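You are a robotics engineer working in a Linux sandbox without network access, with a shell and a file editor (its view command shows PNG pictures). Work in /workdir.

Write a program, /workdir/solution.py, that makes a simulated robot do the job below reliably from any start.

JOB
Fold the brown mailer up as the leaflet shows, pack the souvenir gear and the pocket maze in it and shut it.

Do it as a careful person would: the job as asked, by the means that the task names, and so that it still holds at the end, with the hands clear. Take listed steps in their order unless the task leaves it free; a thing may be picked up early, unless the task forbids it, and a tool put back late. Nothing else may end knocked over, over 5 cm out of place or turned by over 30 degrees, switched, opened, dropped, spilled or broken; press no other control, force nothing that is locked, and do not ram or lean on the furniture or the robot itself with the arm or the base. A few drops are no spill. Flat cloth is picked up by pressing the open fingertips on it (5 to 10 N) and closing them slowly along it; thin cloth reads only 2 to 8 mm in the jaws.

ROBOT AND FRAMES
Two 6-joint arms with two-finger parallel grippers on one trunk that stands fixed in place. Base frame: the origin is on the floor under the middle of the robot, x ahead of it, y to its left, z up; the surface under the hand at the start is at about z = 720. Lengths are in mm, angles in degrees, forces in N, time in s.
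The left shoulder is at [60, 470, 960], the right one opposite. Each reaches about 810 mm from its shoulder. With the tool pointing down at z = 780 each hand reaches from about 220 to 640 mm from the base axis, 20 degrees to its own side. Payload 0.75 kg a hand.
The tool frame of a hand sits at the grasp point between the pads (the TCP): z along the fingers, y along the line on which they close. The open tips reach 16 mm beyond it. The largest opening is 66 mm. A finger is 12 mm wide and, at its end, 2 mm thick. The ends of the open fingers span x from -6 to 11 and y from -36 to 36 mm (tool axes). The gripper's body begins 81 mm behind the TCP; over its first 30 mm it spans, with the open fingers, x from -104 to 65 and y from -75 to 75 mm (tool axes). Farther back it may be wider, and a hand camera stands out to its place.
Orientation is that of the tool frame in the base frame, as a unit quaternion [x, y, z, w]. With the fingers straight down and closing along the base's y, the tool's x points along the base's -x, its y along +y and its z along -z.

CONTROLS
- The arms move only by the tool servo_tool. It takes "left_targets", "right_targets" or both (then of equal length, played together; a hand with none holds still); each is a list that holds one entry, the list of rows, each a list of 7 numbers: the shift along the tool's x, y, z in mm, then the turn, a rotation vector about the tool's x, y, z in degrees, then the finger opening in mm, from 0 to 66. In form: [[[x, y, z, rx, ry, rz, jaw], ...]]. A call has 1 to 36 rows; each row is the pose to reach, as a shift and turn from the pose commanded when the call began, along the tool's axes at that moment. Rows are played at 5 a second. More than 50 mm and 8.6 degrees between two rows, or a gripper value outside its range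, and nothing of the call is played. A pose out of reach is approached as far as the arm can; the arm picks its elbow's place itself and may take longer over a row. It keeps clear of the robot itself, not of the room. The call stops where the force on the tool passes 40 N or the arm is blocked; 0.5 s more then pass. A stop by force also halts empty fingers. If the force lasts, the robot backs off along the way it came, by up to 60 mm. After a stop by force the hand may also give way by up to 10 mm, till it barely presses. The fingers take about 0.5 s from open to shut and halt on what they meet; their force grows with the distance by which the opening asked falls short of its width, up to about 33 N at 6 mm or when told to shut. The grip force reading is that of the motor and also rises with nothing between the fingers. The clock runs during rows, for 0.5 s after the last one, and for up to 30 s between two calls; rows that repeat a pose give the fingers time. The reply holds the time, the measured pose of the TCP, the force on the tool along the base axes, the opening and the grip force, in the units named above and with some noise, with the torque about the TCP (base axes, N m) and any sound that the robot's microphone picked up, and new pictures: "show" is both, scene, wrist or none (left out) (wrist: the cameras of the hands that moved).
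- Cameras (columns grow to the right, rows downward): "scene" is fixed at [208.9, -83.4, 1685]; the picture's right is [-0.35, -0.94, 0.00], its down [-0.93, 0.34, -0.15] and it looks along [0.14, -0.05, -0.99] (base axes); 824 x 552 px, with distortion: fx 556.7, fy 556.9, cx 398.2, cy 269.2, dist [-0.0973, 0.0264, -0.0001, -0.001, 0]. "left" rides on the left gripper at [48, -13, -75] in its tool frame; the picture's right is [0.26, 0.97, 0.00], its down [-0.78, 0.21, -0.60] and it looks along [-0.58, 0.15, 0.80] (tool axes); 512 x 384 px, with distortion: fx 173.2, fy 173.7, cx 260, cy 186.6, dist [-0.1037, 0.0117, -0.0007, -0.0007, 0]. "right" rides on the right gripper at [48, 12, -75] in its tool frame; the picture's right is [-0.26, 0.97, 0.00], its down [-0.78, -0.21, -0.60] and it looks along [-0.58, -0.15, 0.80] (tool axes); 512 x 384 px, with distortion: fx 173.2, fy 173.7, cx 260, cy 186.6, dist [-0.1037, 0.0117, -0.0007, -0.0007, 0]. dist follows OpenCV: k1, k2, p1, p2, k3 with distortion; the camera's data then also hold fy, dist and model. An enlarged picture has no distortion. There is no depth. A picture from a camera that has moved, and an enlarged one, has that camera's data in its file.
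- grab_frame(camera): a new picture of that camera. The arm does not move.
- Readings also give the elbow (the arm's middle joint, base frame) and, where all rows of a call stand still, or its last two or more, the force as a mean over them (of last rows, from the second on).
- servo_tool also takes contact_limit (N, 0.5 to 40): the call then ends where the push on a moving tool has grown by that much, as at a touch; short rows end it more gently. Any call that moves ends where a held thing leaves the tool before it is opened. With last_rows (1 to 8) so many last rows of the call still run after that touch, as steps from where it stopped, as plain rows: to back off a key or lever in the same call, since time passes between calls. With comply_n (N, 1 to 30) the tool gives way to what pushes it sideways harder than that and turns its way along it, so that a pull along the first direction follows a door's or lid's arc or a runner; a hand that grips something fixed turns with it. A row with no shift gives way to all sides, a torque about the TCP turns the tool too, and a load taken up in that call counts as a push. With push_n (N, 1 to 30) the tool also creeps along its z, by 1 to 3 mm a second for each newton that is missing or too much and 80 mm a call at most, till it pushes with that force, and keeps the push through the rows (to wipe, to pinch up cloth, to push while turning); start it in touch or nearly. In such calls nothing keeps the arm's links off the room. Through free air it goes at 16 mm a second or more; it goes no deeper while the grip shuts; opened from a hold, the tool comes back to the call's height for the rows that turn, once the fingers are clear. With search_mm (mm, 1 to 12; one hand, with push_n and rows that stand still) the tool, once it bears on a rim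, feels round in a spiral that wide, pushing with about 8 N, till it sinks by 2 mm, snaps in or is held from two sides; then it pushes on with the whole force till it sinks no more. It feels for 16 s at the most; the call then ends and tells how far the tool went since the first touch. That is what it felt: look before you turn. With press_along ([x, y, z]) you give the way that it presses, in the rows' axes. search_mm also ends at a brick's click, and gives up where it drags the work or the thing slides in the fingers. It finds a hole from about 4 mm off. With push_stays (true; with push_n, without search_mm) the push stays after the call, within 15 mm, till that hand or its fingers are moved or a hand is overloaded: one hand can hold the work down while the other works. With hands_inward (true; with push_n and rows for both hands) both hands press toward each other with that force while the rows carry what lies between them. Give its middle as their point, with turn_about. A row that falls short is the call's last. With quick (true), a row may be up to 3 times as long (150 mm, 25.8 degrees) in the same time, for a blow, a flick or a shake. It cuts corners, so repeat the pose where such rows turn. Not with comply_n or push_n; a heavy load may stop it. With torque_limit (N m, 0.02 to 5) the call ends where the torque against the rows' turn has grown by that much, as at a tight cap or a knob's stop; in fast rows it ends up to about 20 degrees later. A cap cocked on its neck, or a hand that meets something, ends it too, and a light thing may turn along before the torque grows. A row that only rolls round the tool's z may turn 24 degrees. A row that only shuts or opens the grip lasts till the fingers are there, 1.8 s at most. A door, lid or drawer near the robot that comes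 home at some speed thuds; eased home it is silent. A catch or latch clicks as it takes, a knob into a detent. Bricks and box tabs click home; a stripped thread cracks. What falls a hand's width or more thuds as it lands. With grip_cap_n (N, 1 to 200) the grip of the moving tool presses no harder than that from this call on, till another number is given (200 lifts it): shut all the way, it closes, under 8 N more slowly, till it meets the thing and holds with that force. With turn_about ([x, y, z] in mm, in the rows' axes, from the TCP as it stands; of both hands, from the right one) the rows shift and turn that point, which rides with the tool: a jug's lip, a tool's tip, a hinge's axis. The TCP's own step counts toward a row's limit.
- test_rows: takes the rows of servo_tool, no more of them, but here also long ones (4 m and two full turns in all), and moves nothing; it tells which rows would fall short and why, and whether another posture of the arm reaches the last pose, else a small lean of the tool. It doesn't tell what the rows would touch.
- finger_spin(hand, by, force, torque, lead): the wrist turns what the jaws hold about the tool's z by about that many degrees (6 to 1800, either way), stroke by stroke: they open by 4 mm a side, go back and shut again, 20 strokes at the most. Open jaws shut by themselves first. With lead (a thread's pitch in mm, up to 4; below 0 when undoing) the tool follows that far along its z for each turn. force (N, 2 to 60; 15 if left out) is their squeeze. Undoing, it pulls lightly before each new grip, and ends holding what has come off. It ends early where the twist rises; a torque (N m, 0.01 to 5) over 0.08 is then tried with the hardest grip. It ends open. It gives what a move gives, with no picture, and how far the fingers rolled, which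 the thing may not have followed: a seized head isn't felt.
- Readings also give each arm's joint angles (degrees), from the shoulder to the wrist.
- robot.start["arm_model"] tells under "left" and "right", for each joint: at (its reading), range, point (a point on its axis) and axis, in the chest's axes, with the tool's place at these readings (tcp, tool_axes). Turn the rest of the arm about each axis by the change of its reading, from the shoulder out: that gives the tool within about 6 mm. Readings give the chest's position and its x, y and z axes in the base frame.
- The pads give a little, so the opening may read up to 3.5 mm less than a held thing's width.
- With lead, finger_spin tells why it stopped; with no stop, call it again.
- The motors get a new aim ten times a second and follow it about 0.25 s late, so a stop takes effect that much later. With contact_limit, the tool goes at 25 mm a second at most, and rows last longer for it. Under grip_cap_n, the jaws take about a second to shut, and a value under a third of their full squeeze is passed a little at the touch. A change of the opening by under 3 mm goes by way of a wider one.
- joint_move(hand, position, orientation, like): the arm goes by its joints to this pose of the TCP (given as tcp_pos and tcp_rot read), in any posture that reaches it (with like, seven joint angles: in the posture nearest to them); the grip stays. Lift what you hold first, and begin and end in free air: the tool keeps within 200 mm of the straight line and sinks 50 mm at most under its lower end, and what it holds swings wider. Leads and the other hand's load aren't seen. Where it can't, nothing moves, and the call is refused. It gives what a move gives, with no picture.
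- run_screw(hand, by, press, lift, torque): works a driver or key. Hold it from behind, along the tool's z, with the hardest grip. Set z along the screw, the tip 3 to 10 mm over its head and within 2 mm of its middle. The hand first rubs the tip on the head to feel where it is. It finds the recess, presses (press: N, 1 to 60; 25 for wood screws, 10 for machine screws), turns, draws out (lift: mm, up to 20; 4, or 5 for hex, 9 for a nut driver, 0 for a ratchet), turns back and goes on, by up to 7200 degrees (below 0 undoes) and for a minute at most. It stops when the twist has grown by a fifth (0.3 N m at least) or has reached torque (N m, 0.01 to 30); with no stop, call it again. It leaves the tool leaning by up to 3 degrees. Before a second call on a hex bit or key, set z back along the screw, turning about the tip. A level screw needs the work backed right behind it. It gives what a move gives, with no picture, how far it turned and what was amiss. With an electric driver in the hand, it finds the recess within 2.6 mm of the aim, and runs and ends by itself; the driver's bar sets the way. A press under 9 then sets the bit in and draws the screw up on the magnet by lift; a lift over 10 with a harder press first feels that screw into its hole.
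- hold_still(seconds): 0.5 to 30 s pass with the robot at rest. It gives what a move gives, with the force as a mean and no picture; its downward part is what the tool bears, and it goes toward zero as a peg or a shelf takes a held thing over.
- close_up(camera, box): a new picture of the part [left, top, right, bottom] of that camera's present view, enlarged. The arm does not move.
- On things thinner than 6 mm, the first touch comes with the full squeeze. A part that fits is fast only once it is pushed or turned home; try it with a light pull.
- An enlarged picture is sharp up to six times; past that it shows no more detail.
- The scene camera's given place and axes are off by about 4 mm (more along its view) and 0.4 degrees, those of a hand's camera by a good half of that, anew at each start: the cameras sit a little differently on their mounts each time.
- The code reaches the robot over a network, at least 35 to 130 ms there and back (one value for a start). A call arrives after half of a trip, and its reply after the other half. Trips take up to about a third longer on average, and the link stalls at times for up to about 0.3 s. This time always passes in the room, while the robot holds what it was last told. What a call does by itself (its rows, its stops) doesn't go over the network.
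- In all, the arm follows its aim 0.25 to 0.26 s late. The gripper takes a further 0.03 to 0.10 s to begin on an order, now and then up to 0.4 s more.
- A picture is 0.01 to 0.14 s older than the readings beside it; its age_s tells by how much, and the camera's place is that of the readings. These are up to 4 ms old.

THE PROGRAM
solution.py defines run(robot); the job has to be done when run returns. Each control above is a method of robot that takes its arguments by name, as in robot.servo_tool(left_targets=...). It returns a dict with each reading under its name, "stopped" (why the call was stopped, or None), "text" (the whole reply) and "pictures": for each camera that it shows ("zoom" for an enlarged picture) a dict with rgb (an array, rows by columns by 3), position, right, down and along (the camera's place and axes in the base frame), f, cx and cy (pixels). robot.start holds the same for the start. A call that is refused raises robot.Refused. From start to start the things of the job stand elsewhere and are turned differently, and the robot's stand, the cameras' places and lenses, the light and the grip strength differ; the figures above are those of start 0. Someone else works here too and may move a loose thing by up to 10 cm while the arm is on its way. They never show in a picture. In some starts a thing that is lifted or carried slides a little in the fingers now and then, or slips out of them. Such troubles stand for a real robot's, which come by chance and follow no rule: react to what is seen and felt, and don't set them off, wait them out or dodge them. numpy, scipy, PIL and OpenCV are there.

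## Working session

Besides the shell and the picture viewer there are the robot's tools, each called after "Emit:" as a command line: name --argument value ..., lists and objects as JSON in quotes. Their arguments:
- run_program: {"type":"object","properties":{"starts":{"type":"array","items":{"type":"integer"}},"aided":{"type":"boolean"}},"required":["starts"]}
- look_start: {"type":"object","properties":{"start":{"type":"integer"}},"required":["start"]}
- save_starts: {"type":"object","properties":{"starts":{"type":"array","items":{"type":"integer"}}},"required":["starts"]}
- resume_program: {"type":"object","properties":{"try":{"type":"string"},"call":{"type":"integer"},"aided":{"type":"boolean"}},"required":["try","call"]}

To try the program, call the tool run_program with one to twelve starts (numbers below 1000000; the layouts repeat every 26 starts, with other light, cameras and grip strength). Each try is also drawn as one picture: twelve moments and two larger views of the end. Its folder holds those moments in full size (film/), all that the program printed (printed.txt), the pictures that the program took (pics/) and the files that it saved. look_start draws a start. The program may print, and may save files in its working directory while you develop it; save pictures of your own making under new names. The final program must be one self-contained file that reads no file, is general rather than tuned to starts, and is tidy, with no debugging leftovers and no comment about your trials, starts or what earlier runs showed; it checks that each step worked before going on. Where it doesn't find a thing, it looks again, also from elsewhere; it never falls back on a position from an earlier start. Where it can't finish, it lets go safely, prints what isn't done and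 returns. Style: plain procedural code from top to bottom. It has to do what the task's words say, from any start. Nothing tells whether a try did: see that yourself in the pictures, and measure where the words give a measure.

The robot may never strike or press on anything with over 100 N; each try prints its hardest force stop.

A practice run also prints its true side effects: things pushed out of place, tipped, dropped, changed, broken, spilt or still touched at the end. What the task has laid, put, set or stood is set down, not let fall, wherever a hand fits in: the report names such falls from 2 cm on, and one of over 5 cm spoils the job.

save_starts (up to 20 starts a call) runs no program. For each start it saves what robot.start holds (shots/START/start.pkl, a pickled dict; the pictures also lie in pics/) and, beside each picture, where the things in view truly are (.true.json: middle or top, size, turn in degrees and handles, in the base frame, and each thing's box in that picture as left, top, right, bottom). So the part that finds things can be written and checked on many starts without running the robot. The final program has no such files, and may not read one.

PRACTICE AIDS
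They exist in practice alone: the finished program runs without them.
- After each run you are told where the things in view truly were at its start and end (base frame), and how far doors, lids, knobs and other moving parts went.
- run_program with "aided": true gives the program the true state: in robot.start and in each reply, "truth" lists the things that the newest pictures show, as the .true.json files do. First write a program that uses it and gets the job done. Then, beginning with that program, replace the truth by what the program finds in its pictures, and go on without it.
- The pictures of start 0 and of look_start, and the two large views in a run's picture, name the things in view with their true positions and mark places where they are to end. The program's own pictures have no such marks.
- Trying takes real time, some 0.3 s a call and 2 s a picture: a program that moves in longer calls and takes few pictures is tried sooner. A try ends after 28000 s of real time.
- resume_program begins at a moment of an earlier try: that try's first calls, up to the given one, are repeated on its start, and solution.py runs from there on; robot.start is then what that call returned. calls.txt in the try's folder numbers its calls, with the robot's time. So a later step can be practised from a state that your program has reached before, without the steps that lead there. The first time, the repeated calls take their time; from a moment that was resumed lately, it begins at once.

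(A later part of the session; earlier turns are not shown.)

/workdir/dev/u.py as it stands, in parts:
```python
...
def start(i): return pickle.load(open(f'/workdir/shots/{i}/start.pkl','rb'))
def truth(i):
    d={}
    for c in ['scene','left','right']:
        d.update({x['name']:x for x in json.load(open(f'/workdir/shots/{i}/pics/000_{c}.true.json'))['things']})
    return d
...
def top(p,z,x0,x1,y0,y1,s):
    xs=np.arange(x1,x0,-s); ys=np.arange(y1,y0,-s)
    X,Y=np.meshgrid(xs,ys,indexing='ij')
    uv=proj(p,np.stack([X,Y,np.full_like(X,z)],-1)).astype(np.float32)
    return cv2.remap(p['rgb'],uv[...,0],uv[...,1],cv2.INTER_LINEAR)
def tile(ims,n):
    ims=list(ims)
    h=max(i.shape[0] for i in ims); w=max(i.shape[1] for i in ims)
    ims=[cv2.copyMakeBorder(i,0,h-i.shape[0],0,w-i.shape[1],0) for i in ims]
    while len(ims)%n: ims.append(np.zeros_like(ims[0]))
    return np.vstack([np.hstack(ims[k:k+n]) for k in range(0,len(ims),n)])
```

```bash
cd /workdir/dev; cat model.py cal0.py dbg.py e9.py mk.sh
```

```text
# ---------------------------------------------------------------- the mailer
# Its frame: origin under the middle of the floor, u to the right, v toward the lid, w up.

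CARD = 2.4


def both_sides(half):
    return half + [(-u, v) for u, v in half[::-1]]


def both_ends(half):
    return half + [(u, -v) for u, v in half[::-1]]


# name: parent, the way it points when flat, where its crease lies along that way, outline
PANELS = {
    "floor": (None, (0, 0), 0, both_sides([(88.3, -52.4), (88.3, 52.4)])),
    "front": ("floor", (0, -1), 52.4, both_sides([(5.5, -102.3), (9.5, -106.3), (11, -111.8), (85.8, -111.8), (85.8, -52.4)])),
    "back": ("floor", (0, 1), 52.4, both_sides([(85.8, 52.4), (85.8, 111.4)])),
    "lid": ("back", (0, 1), 111.4, both_sides([(78, 111.4), (78, 213)])),
    "tuck": ("lid", (0, 1), 213, both_sides([(72.5, 213), (72.5, 244.5), (70.9, 252.7), (66.2, 259.7), (59.2, 264.4), (51, 266)])),
}
EAR = [(85, 55.5), (128.8, 55.5), (133.1, 59.8), (133.1, 94), (108, 108.3), (85, 109.7)]
SIDE_PANELS = {
    "front ear": ("front", 85, [(u, -v) for u, v in EAR[::-1]]),
    "back ear": ("back", 85, EAR),
    "wing": ("lid", 77, [(77, 114.1), (85, 115.1), (93, 118.4), (102, 124.6), (110.7, 133.6), (120.2, 146), (127, 157.5),
                         (127, 188.6), (77, 207.2)]),
    "outer": ("floor", 88.3, both_ends([(88.3, -54.3), (147.4, -54.3)])),
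    "top": ("outer", 147.4, both_ends([(147.4, -50.2), (154.1, -50.2)])),
    "inner": ("top", 154.1, both_ends([(154.1, -50.2), (210.6, -47), (210.6, -38), (213.9, -35.4), (213.9, -19.6), (210.6, -17)])),
}
for hand, sign in SIDE.items():
    for part, (parent, crease, outline) in SIDE_PANELS.items():
        PANELS[f"{hand} {part}"] = (parent if parent in PANELS else f"{hand} {parent}", (sign, 0), crease,
                                    [(sign * u, v) for u, v in outline[::sign]])


def placed(name, folds):
    """Takes a panel's points from the flat blank to where they are with the creases at these angles."""
    parent, way, crease, _ = PANELS[name]
    if parent is None:
        return np.eye(4)
    pin = np.array([way[0] * crease, way[1] * crease, CARD / 2])
    R = turn(np.array([way[1], -way[0], 0.0]) * folds.get(name, 0.0))
    return placed(parent, folds) @ pose(pin - R @ pin, R)


UPRIGHT = axes([0, 0, -1], [-1, 0, 0])
TIP = (2.5, 0, 16)


def lean(out=0.0, fore=0.0, spin=0.0):
    """A hand's attitude over the mailer's right half: leaning to the right, leaning to the robot, turned about itself."""
    return ry(out) @ rx(fore) @ UPRIGHT @ rz(spin)


def at(h, place, R, point=TIP):
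    """The tool pose that puts this point of the hand at a place of the mailer; mirrored for the left hand."""
    T = pose(np.asarray(place, float) - R @ point, R)
    return S["box"] @ np.diag([SIDE[h], 1, 1, 1]) @ T @ np.diag([1, SIDE[h], 1, 1])

HALF=[(0,-100.8),(5.5,-102.3),(9.5,-106.3),(11,-111.8),(85.8,-111.8),(85.8,-109.7),(108,-108.3),(133.1,-94),(133.1,-59.8),(128.8,-55.5),(86,-55.5),(94,-54.3),(147.8,-54.3),(148.3,-50.2),(210.6,-47),(210.6,-38),(213.9,-35.4),(213.9,-19.6),(210.6,-17),(210.6,17),(213.9,19.6),(213.9,35.4),(210.6,38),(210.6,47),(148.3,50.2),(147.8,54.3),(94,54.3),(86,55.5),(128.8,55.5),(133.1,59.8),(133.1,94),(108,108.3),(85.8,109.7),(85.8,112.2),(78,112.2),(78,114.1),(85,115.1),(93,118.4),(102,124.6),(110.7,133.6),(120.2,146),(127,157.5),(127,188.6),(78,206.8),(78,213.8),(72.5,213.8),(72.5,244.5),(70.9,252.7),(66.2,259.7),(59.2,264.4),(51,266),(0,266)]
OUT=np.array(HALF+[(-u,v) for u,v in HALF[-2:0:-1]],float)
SLOTS=[np.array([(a,b),(a,d),(c,d),(c,b)],float) for a,c in ((79.6,83.5),(-83.5,-79.6)) for b,d in ((17,38.1),(-38.1,-17))]
def samples(polys,step=4):
    P=[];T=[]
    for poly in polys:
        for a,b in zip(poly,np.roll(poly,-1,0)):
            L=np.linalg.norm(b-a)
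            if L<6: continue
            for f in (np.arange(int(L/step))+.5)/int(L/step):
                p=a+(b-a)*f
                if 53<abs(p[1])<56 and abs(p[0])<132: continue
                P.append([*p,2.4]);T.append([*(b-a)/L,0])
    return np.array(P),np.array(T)
EP,ET=samples([OUT]+SLOTS)
EN=np.stack([ET[:,1],-ET[:,0],0*ET[:,0]],1)
def camera_pose(p): return pose(p['position'],np.stack([p['right'],p['down'],p['along']],1))
def project(p,C,P):
    d=(P-C[:3,3])@C[:3,:3]; z=np.maximum(d[...,2],1e-3); x=d[...,0]/z; y=d[...,1]/z
    if 'dist' in p:
        k1,k2,p1,p2,k3=p['dist']; r=np.minimum(x*x+y*y,9); g=1+k1*r+k2*r*r+k3*r**3
        x,y=x*g+2*p1*x*y+p2*(r+2*x*x), y*g+p1*(r+2*y*y)+2*p2*x*y
    return np.stack([p['cx']+p['f']*x,p['cy']+p.get('fy',p['f'])*y],-1)
def look(im,uv): return cv2.remap(im,uv[...,0].astype(np.float32),uv[...,1].astype(np.float32),cv2.INTER_LINEAR,borderValue=(np.nan,)*4)
def fitcam(p,C0):
    rgb=p['rgb'].astype(np.float32); lum=rgb.mean(2)
    dark=cv2.dilate((cv2.blur(lum,(7,7))<0.3*np.percentile(lum,85)).astype(np.uint8),np.ones((9,9)))>0
    f=np.clip((rgb[...,0]-rgb[...,2])/(lum+40),0,.4); f[dark]=np.nan
    g=cv2.GaussianBlur(np.nan_to_num(f),(0,0),1.5); g[dark]=np.nan
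    best=-1e9
    for a in np.arange(-7,7.1,1):
        for b in np.arange(-7,7.1,1):
          for c in (-4,-2,0,2,4):
            Ck=C0@nudge(np.array([0,0,0,a,b,c])); s=np.nansum(look(g,project(p,Ck,EP-3*EN)[None])-look(g,project(p,Ck,EP+3*EN)[None]))
            if s>best: best=s;C=Ck
    f=cv2.GaussianBlur(rgb[...,0]-.75*rgb[...,2],(0,0),.7); f[dark]=np.nan
    for rad in (8,6,4,3,2,2):
        uv=project(p,C,EP); t=project(p,C,EP+ET)-uv; t/=np.linalg.norm(t,axis=1)[:,None]+1e-9; n=np.stack([t[:,1],-t[:,0]],1); n*=np.sign(((project(p,C,EP+EN)-uv)*n).sum(1))[:,None]
        s=np.arange(-rad,rad+.01,.25); pr=look(f,uv[:,None]+n[:,None]*(s[None,:,None]-.6))-look(f,uv[:,None]+n[:,None]*(s[None,:,None]+.6))
        ok=np.isfinite(pr).all(1); pr=np.nan_to_num(pr); k=pr.argmax(1); ok&=(pr.max(1)>5)&(k>0)&(k<len(s)-1)
        d=s[k]; J=np.stack([((project(p,C@nudge(e*.01),EP)-uv)*n).sum(1)/.01 for e in np.eye(6)],1)
        x=np.zeros(6); W=np.diag([1/15]*3+[1/5]*3)
        for it in range(6):
            w=ok/(1+((d-J@x)/(rad/5))**2); H=(J.T*w)@J/.25+W@W; x=np.linalg.solve(H,(J.T*w)@d/.25)
        C=C@nudge(x)
    e=np.abs(d-J@x)
    return C,int((ok&(e<.7)).sum()),int(ok.sum()),H
DOWN=axes([0,0,-1],[0,1,0])
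def calibrate():
    B=S['box']; obs=[]
    for h in HANDS: jump(h,pose([300,-380*SIDE[h],950],DOWN))
    for h in HANDS:
        s=SIDE[h]
        for x,y,z,tilt,pitch,spin in ((40,130,840,10,0,0),(70,60,810,35,0,-70),(110,40,830,5,-20,-80),(60,20,800,45,-10,10),(30,90,810,40,10,80),(90,110,830,10,-15,70)):
            T=pose([B[0,3]+x,B[1,3]-s*y,z],rx(s*tilt)@ry(pitch)@DOWN@rz(s*spin))
            while solve(h,T) is None or solve(h,T)[2]<45: T[1,3]-=s*10
            swing(h,T,rest=1,show='wrist'); learn(h,.4); p=S['reply']['pictures'][h]
            C,g,n,H=fitcam(p,inv(B)@camera_pose(p))
            if g>80 and g>.75*n: obs.append((h,joints(h),inv(reading(h))@camera_pose(p),C,np.linalg.cholesky(np.linalg.inv(np.linalg.inv(H)+np.diag([.15]*3+[.04]*3)**2)).T))
        swing(h,pose([300,-330*s,900],DOWN))
    mount={h:np.mean([o[2] for o in obs if o[0]==h],0) for h in HANDS}
    sig=np.r_[[.7,.3,.3,3,1.5,2.5,2,2,2,.25,.25,.25]*2,20,20,5]
    def parts(x): return {h:(x[12*i:12*i+6],mount[h]@nudge(x[12*i+6:12*i+12])) for i,h in enumerate(HANDS)},B@pose([x[24],x[25],0],rz(x[26]))
    def res(x):
        a,M=parts(x); R=[x/sig]
        for h,q,_,C,L in obs:
            D=inv(M@C)@forward(h,q+a[h][0])@a[h][1]; R.append(L@np.r_[D[:3,3],rotvec(D[:3,:3])])
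        return np.concatenate(R)
    r=least_squares(res,np.zeros(27),method='lm'); a,S['box']=parts(r.x)
    S['offset']={h:a[h][0] for h in HANDS}; S['mount']={h:a[h][1] for h in HANDS}
    print('calib',len(obs),np.sqrt(np.mean(r.fun[27:]**2)),r.x,S['box'][:3,3])
    for h in HANDS: S['aim'][h]=tool(h)
def relocate(h):
    p=call('grab_frame',camera=h)['pictures'][h]; W=tool(h)@S['mount'][h]
    C,g,n,H=fitcam(p,inv(S['box'])@W); B=W@inv(C); D=inv(S['box'])@B
    S["reloc"]=(g,n,D[:3,3],rotvec(D[:3,:3]))
    S['box']=pose([B[0,3],B[1,3],720],rz(np.degrees(np.arctan2(B[1,0],B[0,0]))))


import pickle, os
np.set_printoptions(precision=1, suppress=True, linewidth=200)
_call = call
def call(name, **args):
    r = _call(name, **args); S['n'] = S.get('n', 0) + 1
    if 'truth' in r:
        S.setdefault('true', {}).update({t['name'].replace('brown mailer ', ''): t for t in r['truth']})
    if r.get('text') and any(k in r['text'] for k in ('click', 'thud', 'short', 'reach', 'heard', 'sound')): print('TEXT', S['n'], [l for l in r['text'].split('\n') if any(k in l for k in ('click', 'thud', 'short', 'reach', 'heard', 'sound'))])
    return r
def mark(tag):
    print('MARK', tag, 'call', S['n'], 't', S['now']['time'])
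    pickle.dump({k: v for k, v in S.items() if k not in ('robot', 'reply')}, open(f"state_{S['n']}.pkl", 'wb'))
def restore(robot, run, n):
    import glob
    S.update(pickle.load(open(glob.glob(f'/workdir/runs/{run}*/state_{n}.pkl')[0], 'rb'))); S['robot'] = robot
def err(h, tag='', off=(2.5, 0, 16)):
    M = inv(S['box']); A = M @ tool(h); B = M @ S['aim'][h]; off = np.array(off) * [1, SIDE[h], 1]
    print(tag, h[0], 'tip', apply(A, off), 'err', apply(A, off) - apply(B, off), 'rot', rotvec(A[:3, :3] @ B[:3, :3].T), 'F', M[:3, :3] @ S['now'][h + '_contact_force'], 'w', S['now'][h + '_grip_width'], S['now'][h + '_grip_force'])
def truth(tag='', cams=('scene',)):
    S['true'] = {}
    for cam in cams: call('grab_frame', camera=cam)
    tr(tag)
def tr(tag=''):
    d = S.get('true', {}); m = d.get('brown mailer', {})
    print(tag, 'TRUTH', m.get('centre'), m.get('yaw'), m.get('tilt'), ' '.join(''.join(w[0] for w in k.split()) + '=%.1f' % v['now'] for k, v in sorted(d.items()) if 'now' in v and abs(v['now']) > 0.7))
    S['true'] = {}
def pry(h, pivot, way, spin, span, roll, cap=3, press=12):
    R0=lean(0,0,spin); sg=np.sign(R0[:2,1]@way); axis=np.array([way[1],-way[0],0.])
    def P(a,w,jaw): return at(h,[*pivot,w],turn(axis*a)@R0,(2.5,-sg*jaw/2,16))
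    j0=min(66,span+4.5); t0=-2.6; o=(2.5,-sg*j0/2,16)
    def st():
        M=inv(S['box'])@tool(h); j=S['now'][h+'_grip_width']; w=[apply(M,[2.5,k*sg*SIDE[h]*j/2,16])[2] for k in (-1,1)]
        return '[%.1f %.1f j%.1f g%.1f F%.0f]'%(*w,j,S['now'][h+'_grip_force'],S['now'][h+'_contact_force'][2])
    swing(h,P(t0,90,j0),jaw=j0); move(h,P(t0,45,j0),rest=1); learn(h); relocate(h)
    move(h,P(t0,9,j0),step=12); settle(h)
    move(h,P(t0,2.4,j0),step=3); bear(h,press,np.array(o)*[1,SIDE[h],1],rest=1); out=[st()]
    move(h,S['aim'][h],jaw=span-10,grip_cap_n=cap,rest=3); out.append(st())
    play({h:[P(a,2.4,j0) for a in np.arange(t0,0.1,0.26)]}); out.append(st()); print(' '.join(out))
    for a0,a1 in ((0,15),(15,30),(30,roll)):
        play({h:[P(a,2.4,j0-2) for a in np.arange(a0+1.5,a1+.1,1.5)]},show='wrist'); tr('  %d %s'%(a1,st()))
    move(h,S['aim'][h],jaw=66,grip_cap_n=200,rest=2); bear(h,0)
    T=S['aim'][h]; move(h,[T@pose([0,0,-15]),pose([0,0,60])@T@pose([0,0,-15])],step=10); truth('after',('scene',h))
def run(robot):
    restore(robot,'019',16)
    try:
        pry('left',(103,49),(0,1),-90,59.5,54); mark('back')
        swing('left',at('left',[150,0,130],lean(0,0,0)))
        pry('left',(151,0),(1,0),0,59.6,45); mark('left')
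        swing('left',pose([300,330,900],DOWN))
        pry('right',(151,0),(1,0),0,59.6,36); mark('right')
    except Failed as e: print(e)
cd /workdir/dev; cat core.py model.py cal0.py dbg.py "$@" > ../solution.py
```

```bash
cd /workdir/dev; cat plan.py p1.py show.py u.py; ls ../pics | head -50; cat ../shots/8/pics/000_scene.true.json | head -c 3000
```

```text
import os
D=os.path.dirname(os.path.abspath(__file__))
exec(open(D+'/core.py').read()); exec(open(D+'/model.py').read())
from scipy.spatial import cKDTree
np.set_printoptions(precision=1,suppress=True,linewidth=200)
def boxpts(x0,x1,y0,y1,z0,z1,st=6):
    g=np.stack(np.meshgrid(*[np.linspace(a,b,max(2,int((b-a)/st)+2)) for a,b in((x0,x1),(y0,y1),(z0,z1))],indexing='ij'),-1)
    m=np.ones(g.shape[:3],bool); m[1:-1,1:-1,1:-1]=False
    return g[m]
def finger(jaw):
    P=[]
    for z in np.r_[np.arange(16,-20,-2.),np.arange(-20,-77,-4.)]:
        d=16-z; yi=jaw/2+0.095*d; yo=jaw/2+np.interp(d,[0,46,68,92],[2,20.5,27,27])
        x0=np.interp(d,[0,70,76,92],[-3.5,-26,-18,-18]); x1=np.interp(d,[0,66,76,92],[8.5,30,18,18])
        p=boxpts(x0,x1,yi,yo,z,z,4); P+= [p,p*[1,-1,1]]
    return np.unique(np.vstack(P).round(2),axis=0)
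BODY={'rail':boxpts(-20,20,-75,75,-101,-76),'motor':boxpts(-38,22,-22,22,-136,-90),'d405':np.vstack([boxpts(-113,-62,-24,24,-138,-100),boxpts(-62,-38,-24,24,-138,-115)]),
      'cam':np.vstack([boxpts(38,64,-24,24,-96,-73),boxpts(20,40,-16,16,-92,-84)]),'wrist':boxpts(-30,30,-30,30,-215,-136,10)}
_F={}
def cloud(jaw):
    j=int(round(jaw))
    if j not in _F:
        f=finger(j); d=dict(BODY); d['tip']=f[f[:,2]>4]; d['finger']=f[f[:,2]<=4]; _F[j]=d
    return _F[j]
def armpts(h,q):
    T,pts,pins=chain(h,q); a,b=pts[2],pts[3]; d=unit(b-a); e=unit(np.cross(d,[0,0,1])); f=np.cross(d,e)
    return np.array([a+(b-a)*t+30*(cos(k)*e+sin(k)*f) for t in np.linspace(0,1.05,22) for k in range(0,360,45)])
DT={}
for n,(_,_,_,o) in PANELS.items():
    im=np.full((900,900),255,np.uint8); cv2.fillPoly(im,[np.round((np.array(o)+450)*16).astype(np.int32)],0,shift=4); DT[n]=cv2.distanceTransform(im,cv2.DIST_L2,5)
ik=solve
def world(h,T,jaw):
    d={k:apply(T,p) for k,p in cloud(jaw).items()}; q=ik(h,T)
    if q is not None: d['arm']=armpts(h,q)
    return d,q
def clear(h,T,jaw,folds,skip=(),other=None):
    """list of (clearance,what)"""
    W,q=world(h,T,jaw); out=[]
    if q is None: return [(-99,'reach')],None
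    out+=[((q[2]-28)*1.0,'stretch'),((q[4]-8)*1.5,'q5'),(HIGH[4]-q[4],'q5max'),(165-abs(q[3]),'q4'),(165-abs(q[5]),'q6'),((HIGH[1]-q[1])*2,'q2'),((HIGH[2]-q[2]),'q3')]
    names=list(W); allp=np.vstack([W[k] for k in names]); lab=np.concatenate([[i]*len(W[k]) for i,k in enumerate(names)]); ok=lab!=names.index('tip')
    d=np.where(lab<names.index('tip'),allp[:,2]-720,99); out.append((d.min(),names[lab[d.argmin()]]+'-table'))
    d=np.maximum(allp[:,0]-170,allp[:,2]-852); out.append((d.min(),names[lab[d.argmin()]]+'-platform'))
    for n in PANELS:
        if n=='floor': continue
        p=apply(inv(S['box']@placed(n,folds)),allp); ij=np.clip(np.round(p[:,:2]+450).astype(int),0,899)
        d=np.hypot(DT[n][ij[:,1],ij[:,0]],np.maximum(np.abs(p[:,2]-1.2)-1.2,0))
        flat=abs(placed(n,folds)[2,2]-1)<1e-3 and placed(n,folds)[2,3]<1
        if flat or any(k in n for k in skip): d=np.where(lab<names.index('tip'),d,99)
        out.append((d.min(),names[lab[d.argmin()]]+'-'+n))
    if other is not None:
        d=other.query(allp[::2])[0]; out.append((d.min(),names[lab[::2][d.argmin()]]+'-other'))
    return sorted(out),q
def tree(h,T,jaw): return cKDTree(np.vstack(list(world(h,T,jaw)[0].values())))
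def report(tag,h,frames,skip=(),other=None,n=4):
    best={}; Q=[]
    for T,jaw,folds in frames:
        o,q=clear(h,T,jaw,folds,skip,other); Q.append(q)
        for c,w in o: best[w]=min(best.get(w,99),c)
    o=sorted((c,w) for w,c in best.items())
    if tag is not None:
        Qa=np.array([q for q in Q if q is not None]).reshape(-1,6)
        print(tag,' '.join('%s %.0f;'%(w,c) for c,w in o[:n]),'| q3',Qa[:,2].round()[[0,-1]] if len(Qa) else '','q4',Qa[:,3].round()[[0,-1]] if len(Qa) else '','q5min',Qa[:,4].min().round() if len(Qa) else '','q6',Qa[:,5].round()[[0,-1]] if len(Qa) else '')
    return o[0][0]
def draw(hands,folds,name='a'):
    ims=[]
    for ax in ((0,2),(1,2),(0,1)):
        im=np.full((520,620,3),255,np.uint8)
        def px(P): return np.round(np.c_[310+P[:,ax[0]]*1.1,(470 if ax[1]==2 else 330)-P[:,ax[1]]*1.1]).astype(np.int32)
        for h,T,jaw in hands:
            for p in px(apply(inv(S['box']),np.vstack(list(world(h,T,jaw)[0].values())))): cv2.circle(im,tuple(map(int,p)),0,(200,80,0) if h=='left' else (0,120,0),-1)
        for n,(_,_,_,o) in PANELS.items(): cv2.polylines(im,[px(apply(placed(n,folds),np.c_[o,[1.2]*len(o)]))],True,(0,60,200),1,cv2.LINE_AA)
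        ims.append(im)
    cv2.imwrite(f'/workdir/pics/{name}.png',np.hstack(ims))
def setbox(x,y,yaw=-90): S['box']=pose([x,y,720],rz(yaw))
def sym(**k):
    d={}
    for n,a in k.items():
        n=n.replace('_',' ')
        if n in PANELS: d[n]=a
        else:
            for h in HANDS: d[f'{h} {n}']=a
    return d
from plan import *
# back pry, front pry, side pry
for x,y in ((300,20),(340,20),(370,20),(340,60),(340,-20)):
    setbox(x,y); print('box',x,y)
    for spin in (90,-90):
        sg=1 if spin==90 else -1
        report(f' backpry {spin}','left',[(at('left',[102,49,2.4],rx(a)@lean(0,0,spin),(2.5,-sg*30,16)),60,{'back':a}) for a in (0,20,40,55)],skip=('ear','wing','outer'))
        report(f' frontpry {spin}','left',[(at('left',[45,-50,2.4],rx(-a)@lean(0,0,spin),(2.5,sg*30,16)),60,{'back':25,'front':a}) for a in (0,20,40,55)],skip=('front',))
    for spin in (0,180):
      for h in HANDS:
        sg=1 if spin==0 else -1
        report(f' sidepry {h} {spin}',h,[(at(h,[150,0,2.4],ry(-a)@lean(0,0,spin),(2.5,sg*30,16)),60,{'back':25,h+' inner':a}) for a in (0,20,40,50)],skip=('inner','top'))
import sys
from u import *
run=glob.glob('/workdir/runs/'+sys.argv[1]+'*')[0]
pat=sys.argv[2].split(','); n=int(sys.argv[3]); sc=float(sys.argv[4]); sl=eval('np.s_['+(sys.argv[5] if len(sys.argv)>5 else ':')+']'); crop=eval('np.s_['+(sys.argv[6] if len(sys.argv)>6 else ':,:')+']')
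f=sorted(x for p in pat for x in glob.glob(f'{run}/pics/*{p}*.png') if '000_' not in x) if pat!=['film'] else sorted(glob.glob(run+'/film/*.png'))
f=np.array(f)[sl]
ims=[]
for x in f:
    im=cv2.imread(x)[crop]; im=cv2.resize(im,None,fx=sc,fy=sc,interpolation=cv2.INTER_AREA if sc<1 else cv2.INTER_CUBIC); cv2.putText(im,os.path.basename(x)[:-4],(3,14),0,.5,(0,0,255),1); ims.append(im)
cv2.imwrite('/workdir/pics/a.png',tile(ims,n)); print(len(ims))
import pickle,json,cv2,numpy as np,glob,os
def start(i): return pickle.load(open(f'/workdir/shots/{i}/start.pkl','rb'))
def truth(i):
    d={}
    for c in ['scene','left','right']:
        d.update({x['name']:x for x in json.load(open(f'/workdir/shots/{i}/pics/000_{c}.true.json'))['things']})
    return d
def loadpic(path):
    p=json.load(open(path.replace('.png','.json')))
    p={k:(np.array(v) if isinstance(v,list) else v) for k,v in p.items()}
    p['rgb']=cv2.imread(path)[:,:,::-1].copy()
    return p
def proj(p,P):
    P=np.asarray(P,float); d=P-p['position']
    z=d@p['along']; x=d@p['right']/z; y=d@p['down']/z
    if 'dist' in p and p['dist'] is not None:
        k1,k2,p1,p2,k3=p['dist']; r=x*x+y*y; g=1+k1*r+k2*r*r+k3*r**3
        x,y=x*g+2*p1*x*y+p2*(r+2*x*x), y*g+p1*(r+2*y*y)+2*p2*x*y
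    o=np.stack([p['cx']+p['f']*x,p['cy']+p.get('fy',p['f'])*y],-1)
    o[z<=0]=-1e4
    return o
def ray(p,uv):
    uv=np.asarray(uv,float).reshape(-1,1,2)
    K=np.array([[p['f'],0,p['cx']],[0,p.get('fy',p['f']),p['cy']],[0,0,1]])
    n=cv2.undistortPointsIter(uv,K,np.array(p.get('dist',np.zeros(5)),float),None,None,(3,50,1e-9)).reshape(-1,2)
    return n[:,:1]*p['right']+n[:,1:]*p['down']+p['along']
def onz(p,uv,z):
    r=ray(p,uv); return p['position']+r*((z-p['position'][2])/r[:,2:])
def top(p,z,x0,x1,y0,y1,s):
    xs=np.arange(x1,x0,-s); ys=np.arange(y1,y0,-s)
    X,Y=np.meshgrid(xs,ys,indexing='ij')
    uv=proj(p,np.stack([X,Y,np.full_like(X,z)],-1)).astype(np.float32)
    return cv2.remap(p['rgb'],uv[...,0],uv[...,1],cv2.INTER_LINEAR)
def tile(ims,n):
    ims=list(ims)
    h=max(i.shape[0] for i in ims); w=max(i.shape[1] for i in ims)
    ims=[cv2.copyMakeBorder(i,0,h-i.shape[0],0,w-i.shape[1],0) for i in ims]
    while len(ims)%n: ims.append(np.zeros_like(ims[0]))
    return np.vstack([np.hstack(ims[k:k+n]) for k in range(0,len(ims),n)])
a.png
b.png
ov0.png
ov1.png
ov2.png
ov3.png
ov4.png
{"time_s": 0.0, "things": [{"name": "brown mailer", "centre": [320.0, 51.0, 721.0], "size": [176.0, 105.0, 3.0], "yaw": -80.0, "tilt": 0, "foot_top_z": [720.0, 723.0], "box": [409, 289, 488, 378]}, {"name": "souvenir gear", "centre": [447.0, -124.0, 728.0], "size": [55.0, 55.0, 17.0], "yaw": 79.0, "tilt": 0, "foot_top_z": [720.0, 737.0], "box": [376, 231, 409, 259]}, {"name": "brown mailer inside", "top": [324.0, 51.0, 723.0], "size": [132.0, 78.0], "yaw": -80.0}, {"name": "pocket maze", "centre": [601.0, -73.0, 728.0], "size": [56.0, 56.0, 16.0], "yaw": 18.0, "tilt": 0, "foot_top_z": [720.0, 736.0], "box": [278, 236, 313, 263]}, {"name": "brown mailer right inner wall", "centre":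 [351.0, -130.0, 721.0], "handles": [[354.0, -151.0, 721.0]], "moves": "turns", "axis": [-0.99, -0.17, 0.0], "pivot": [346.0, -101.0, 721.0], "now": 0.0, "shut_open": [90.0, 0.0], "box": [419, 242, 480, 266]}, {"name": "brown mailer right wall top", "centre": [345.0, -98.0, 721.0], "moves": "turns", "axis": [-0.99, -0.17, 0.0], "pivot": [345.0, -94.0, 721.0], "now": 0.0, "shut_open": [90.0, 0.0], "box": [419, 263, 480, 267]}, {"name": "brown mailer right outer wall", "centre": [340.0, -66.0, 721.0], "moves": "turns", "axis": [-0.99, -0.17, 0.0], "pivot": [335.0, -36.0, 721.0], "now": -0.0, "shut_open": [90.0, 0.0], "box": [415, 265, 484, 291]}, {"name": "brown mailer right back ear", "centre": [418.0, -42.0, 721.0], "handles": [[417.0, -60.0, 721.0]], "moves": "turns", "axis": [-0.99, -0.17, 0.0], "pivot": [416.0, -19.0, 721.0], "now": 0.0, "shut_open": [90.0, 0.0], "box": [379, 269, 415, 290]}, {"name": "brown mailer right front ear", "centre": [259.0, -69.0, 721.0], "handles": [[265.0, -86.0, 721.0]], "moves": "turns", "axis": [-0.99, -0.17, 0.0], "pivot": [253.0, -47.0, 721.0], "now": -0.0, "shut_open": [90.0, 0.0], "box": [484, 274, 520, 295]}, {"name": "brown mailer right lid wing", "centre": [497.0, -19.0, 721.0], "handles": [[511.0, -38.0, 721.0]], "moves": "turns", "axis": [-0.99, -0.17, 0.0], "pivot": [492.0, 2.0, 721.0], "now": 0.0, "shut_open": [90.0, 0.0], "box": [317, 269, 375, 291]}, {"name": "brown mailer left outer wall", "centre": [301.0, 167.0, 721.0], "moves": "turns", "axis": [0.99, 0.17, 0.0], "pivot": [306.0, 138.0, 721.0], "now": -0.0, "shut_open": [90.0, 0.0], "box": [405, 373, 490, 414]}, {"name": "brown mailer back wall", "centre": [401.0, 64.0, 721.0], "moves": "turns", "axis": [0.17, -0.99, 0.0], "pivot": [372.0, 60.0, 721.0], "now": -0.0, "shut_open":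 [90.0, 0.0], "box": [365, 288, 415, 372]}, {"name": "brown mailer left back ear", "centre": [382.0, 171.0, 721.0], "handles": [[375.0, 187.0, 721.0]], "moves": "turns", "axis": [0.99, 0.17, 0.0], "pivot": [388.0, 148.0, 721.0], "now": 0.0, "shut_open": [90.0, 0.0], "box": [366, 370, 407, 400]}, {"name": "brown mailer left wall top", "centre": [295.0, 200.0, 721.0], "moves": "turns", "axis": [0.99, 0.17, 0.0], "pivot": [296.0, 196.0, 721.0], "now": 0.0, "shut_open": [90.0, 0.0], "box": [409, 408,
```

View /workdir/start0/pics/000_scene.png

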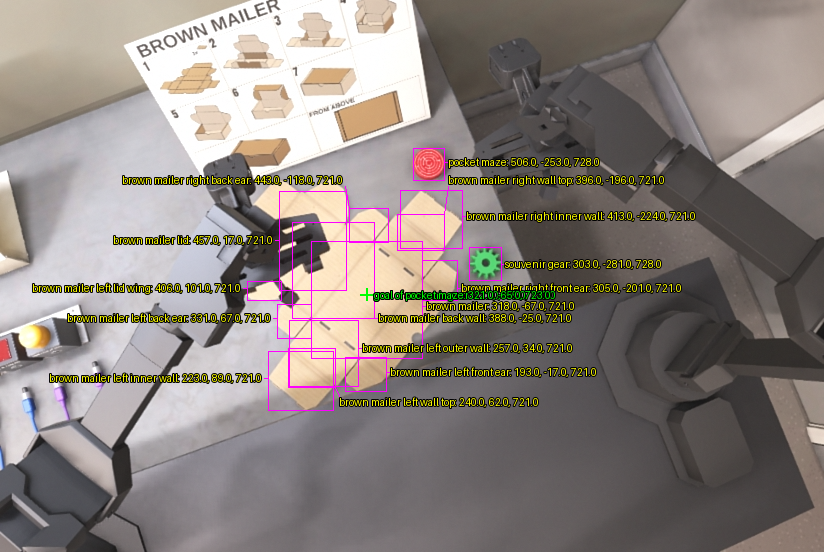

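```bash
cd /workdir; cat runs/021*/printed.txt; cat runs/019*/printed.txt | tail -30; ls runs
```

```text
[3.1 0.0 j65.6 g0.0 F14] [3.0 0.3 j58.0 g2.2 F14] [2.8 3.0 j55.0 g3.1 F1]
  15 [3.4 16.5 j50.0 g0.1 F-3] TRUTH [321.0, 52.0, 721.0] -81.0 0 
  30 [3.9 28.5 j49.9 g0.0 F7] TRUTH [321.0, 51.0, 722.0] -81.0 0 
  54 [4.4 44.1 j49.5 g0.0 F6] TRUTH [321.0, 52.0, 722.0] -81.0 0 
after TRUTH [320.0, 51.0, 721.0] -80.0 0 
MARK back call 35 t 94.5
[3.2 0.2 j65.9 g0.6 F16] [2.7 0.1 j58.2 g5.0 F17] [2.8 2.4 j57.8 g5.4 F10]
  15 [3.5 18.3 j57.8 g3.7 F12] TRUTH [320.0, 53.0, 722.0] -81.0 0 liw=12.4 lwt=5.5
  30 [4.0 32.5 j57.3 g2.9 F12] TRUTH [320.0, 53.0, 721.0] -81.0 0 liw=23.6 lwt=9.7
  45 [4.0 39.0 j49.4 g0.1 F8] TRUTH [320.0, 52.0, 722.0] -81.0 0 liw=7.5 lwt=-1.0
after TRUTH [322.0, 46.0, 722.0] -80.0 0 liw=7.6
MARK left call 54 t 129.8
[2.5 -0.7 j66.0 g0.1 F10] [1.9 -0.5 j55.6 g3.0 F12] [1.9 1.9 j55.6 g3.0 F7]
  15 [2.9 17.3 j55.5 g2.2 F9] TRUTH [322.0, 45.0, 722.0] -80.0 0 liw=7.6 riw=12.7 rwt=5.1
  30 [3.6 31.1 j55.1 g1.2 F10] TRUTH [322.0, 45.0, 722.0] -80.0 0 liw=7.6 riw=24.4 rwt=8.2
  36 [2.8 32.4 j49.9 g0.1 F7] TRUTH [322.0, 45.0, 722.0] -80.0 0 liw=7.6 riw=7.1 rwt=-1.3
after TRUTH [323.0, 51.0, 722.0] -80.0 0 liw=7.6 riw=7.0 rwt=-0.9
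MARK right call 72 t 163.5
    TRUTH [324.0, 52.0, 721.0] -81.0 0 
 55 l tip [-105.7   46.6   -5.3] err [-2.7 -2.4 -7.7] rot [-1.1  0.4 -0.1] F [2.4 1.2 1.7] w 40.0 0.2
    TRUTH [324.0, 52.0, 722.0] -81.0 0 
after TRUTH [323.0, 51.0, 722.0] -81.0 0 
MARK back call 32 t 88.2
reloc 95 98 [0.1 3.7 0.9] [-0.2 -0.3 -0.5]
 in l tip [-151.1    1.2    3. ] err [0.9 1.2 0.6] rot [ 0.2 -0.1 -0.1] F [-2.4 -1.4 13.9] w 63.8 0.1
 out l tip [-214.6    1.3    1. ] err [0.9 1.3 0.5] rot [ 0.2 -0.1 -0.1] F [-2.4 -1.4 13.9] w 63.8 0.1
 shut l tip [-149.6    1.     2.8] err [2.4 1.  0.4] rot [ 0.2 -0.4 -0.2] F [-4.5 -2.9 15.5] w 58.6 8.2
 15 l tip [-151.1    0.7    1. ] err [ 0.9  0.7 -1.4] rot [ 0.1 -0.   0.1] F [-2.6 -1.1  6.2] w 44.6 0.1
    TRUTH [322.0, 56.0, 722.0] -81.0 0 
 30 l tip [-155.4   -0.    -2.6] err [-3.4 -0.  -5. ] rot [0.  0.5 0.1] F [-3.1 -1.7  3.5] w 38.6 0.1
    TRUTH [321.0, 60.0, 722.0] -81.0 0 
 45 l tip [-154.7   -0.5   -4.6] err [-2.7 -0.5 -7. ] rot [-0.   0.1  0. ] F [-8.1 -4.2  3.1] w 38.6 0.1
    TRUTH [321.0, 59.0, 722.0] -81.0 0 
Traceback (most recent call last):
  File "solution.py", line 489, in run
    pry('left',(152,0),(1,0),0,58.6,45); mark('left')
    ~~~^^^^^^^^^^^^^^^^^^^^^^^^^^^^^^^^
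  File "solution.py", line 478, in pry
    play({h:[P(a,2.4,j0) for a in np.arange(a0+2.5,a1+.1,2.5)]},show='wrist'); err(h,' %d'%a1,o); tr('   ')
    ~~~~^^^^^^^^^^^^^^^^^^^^^^^^^^^^^^^^^^^^^^^^^^^^^^^^^^^^^^^^^^^^^^^^^^^^^
  File "solution.py", line 223, in play
    plans[h], S["goal"][h], S["way"][h] = commands(h, list(path) + [path[-1]] * (n - len(path)))
                                                                    ~~~~^^^^
IndexError: list index out of range
003_start2
004_start8
005_start11
006_start8
007_start24
007_start8
008_start8
009_start8
010_start8
011_start8
012_start8
013_start8
014_start8
015_start8
016_start8
017_start8
018_start24
018_start8
019_start8
020_start8
021_start8
```

```bash
cd /workdir/dev; cat > t8.py <<'E'
from u import *
ims=[]
for i in range(26):
    s=start(i); p=s['pictures']['scene']; p={k:(np.array(v) if isinstance(v,list) else v) for k,v in p.items()}
    im=top(p,720,100,850,-450,550,3.2)[:,:,::-1].copy()
    t=truth(i); m=t.get('brown mailer')
    def px(x,y): return (int((550-y)/3.2),int((850-x)/3.2))
    cv2.line(im,px(170,550),px(170,-450),(0,0,255),1); cv2.line(im,px(606,550),px(606,-450),(255,0,0),1); cv2.drawMarker(im,px(340,30),(255,0,0),0,10)
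    cv2.putText(im,'%d %s'%(i,(m['centre'][:2],m['yaw']) if m else ''),(3,14),0,.45,(0,0,255),1); ims.append(im)
cv2.imwrite('/workdir/pics/a.png',tile(ims,6))
print(sorted({n for i in range(26) for n in truth(i) if 'mailer' not in n}))
E
python3 t8.py
```

```text
['pocket maze', 'souvenir gear']
```

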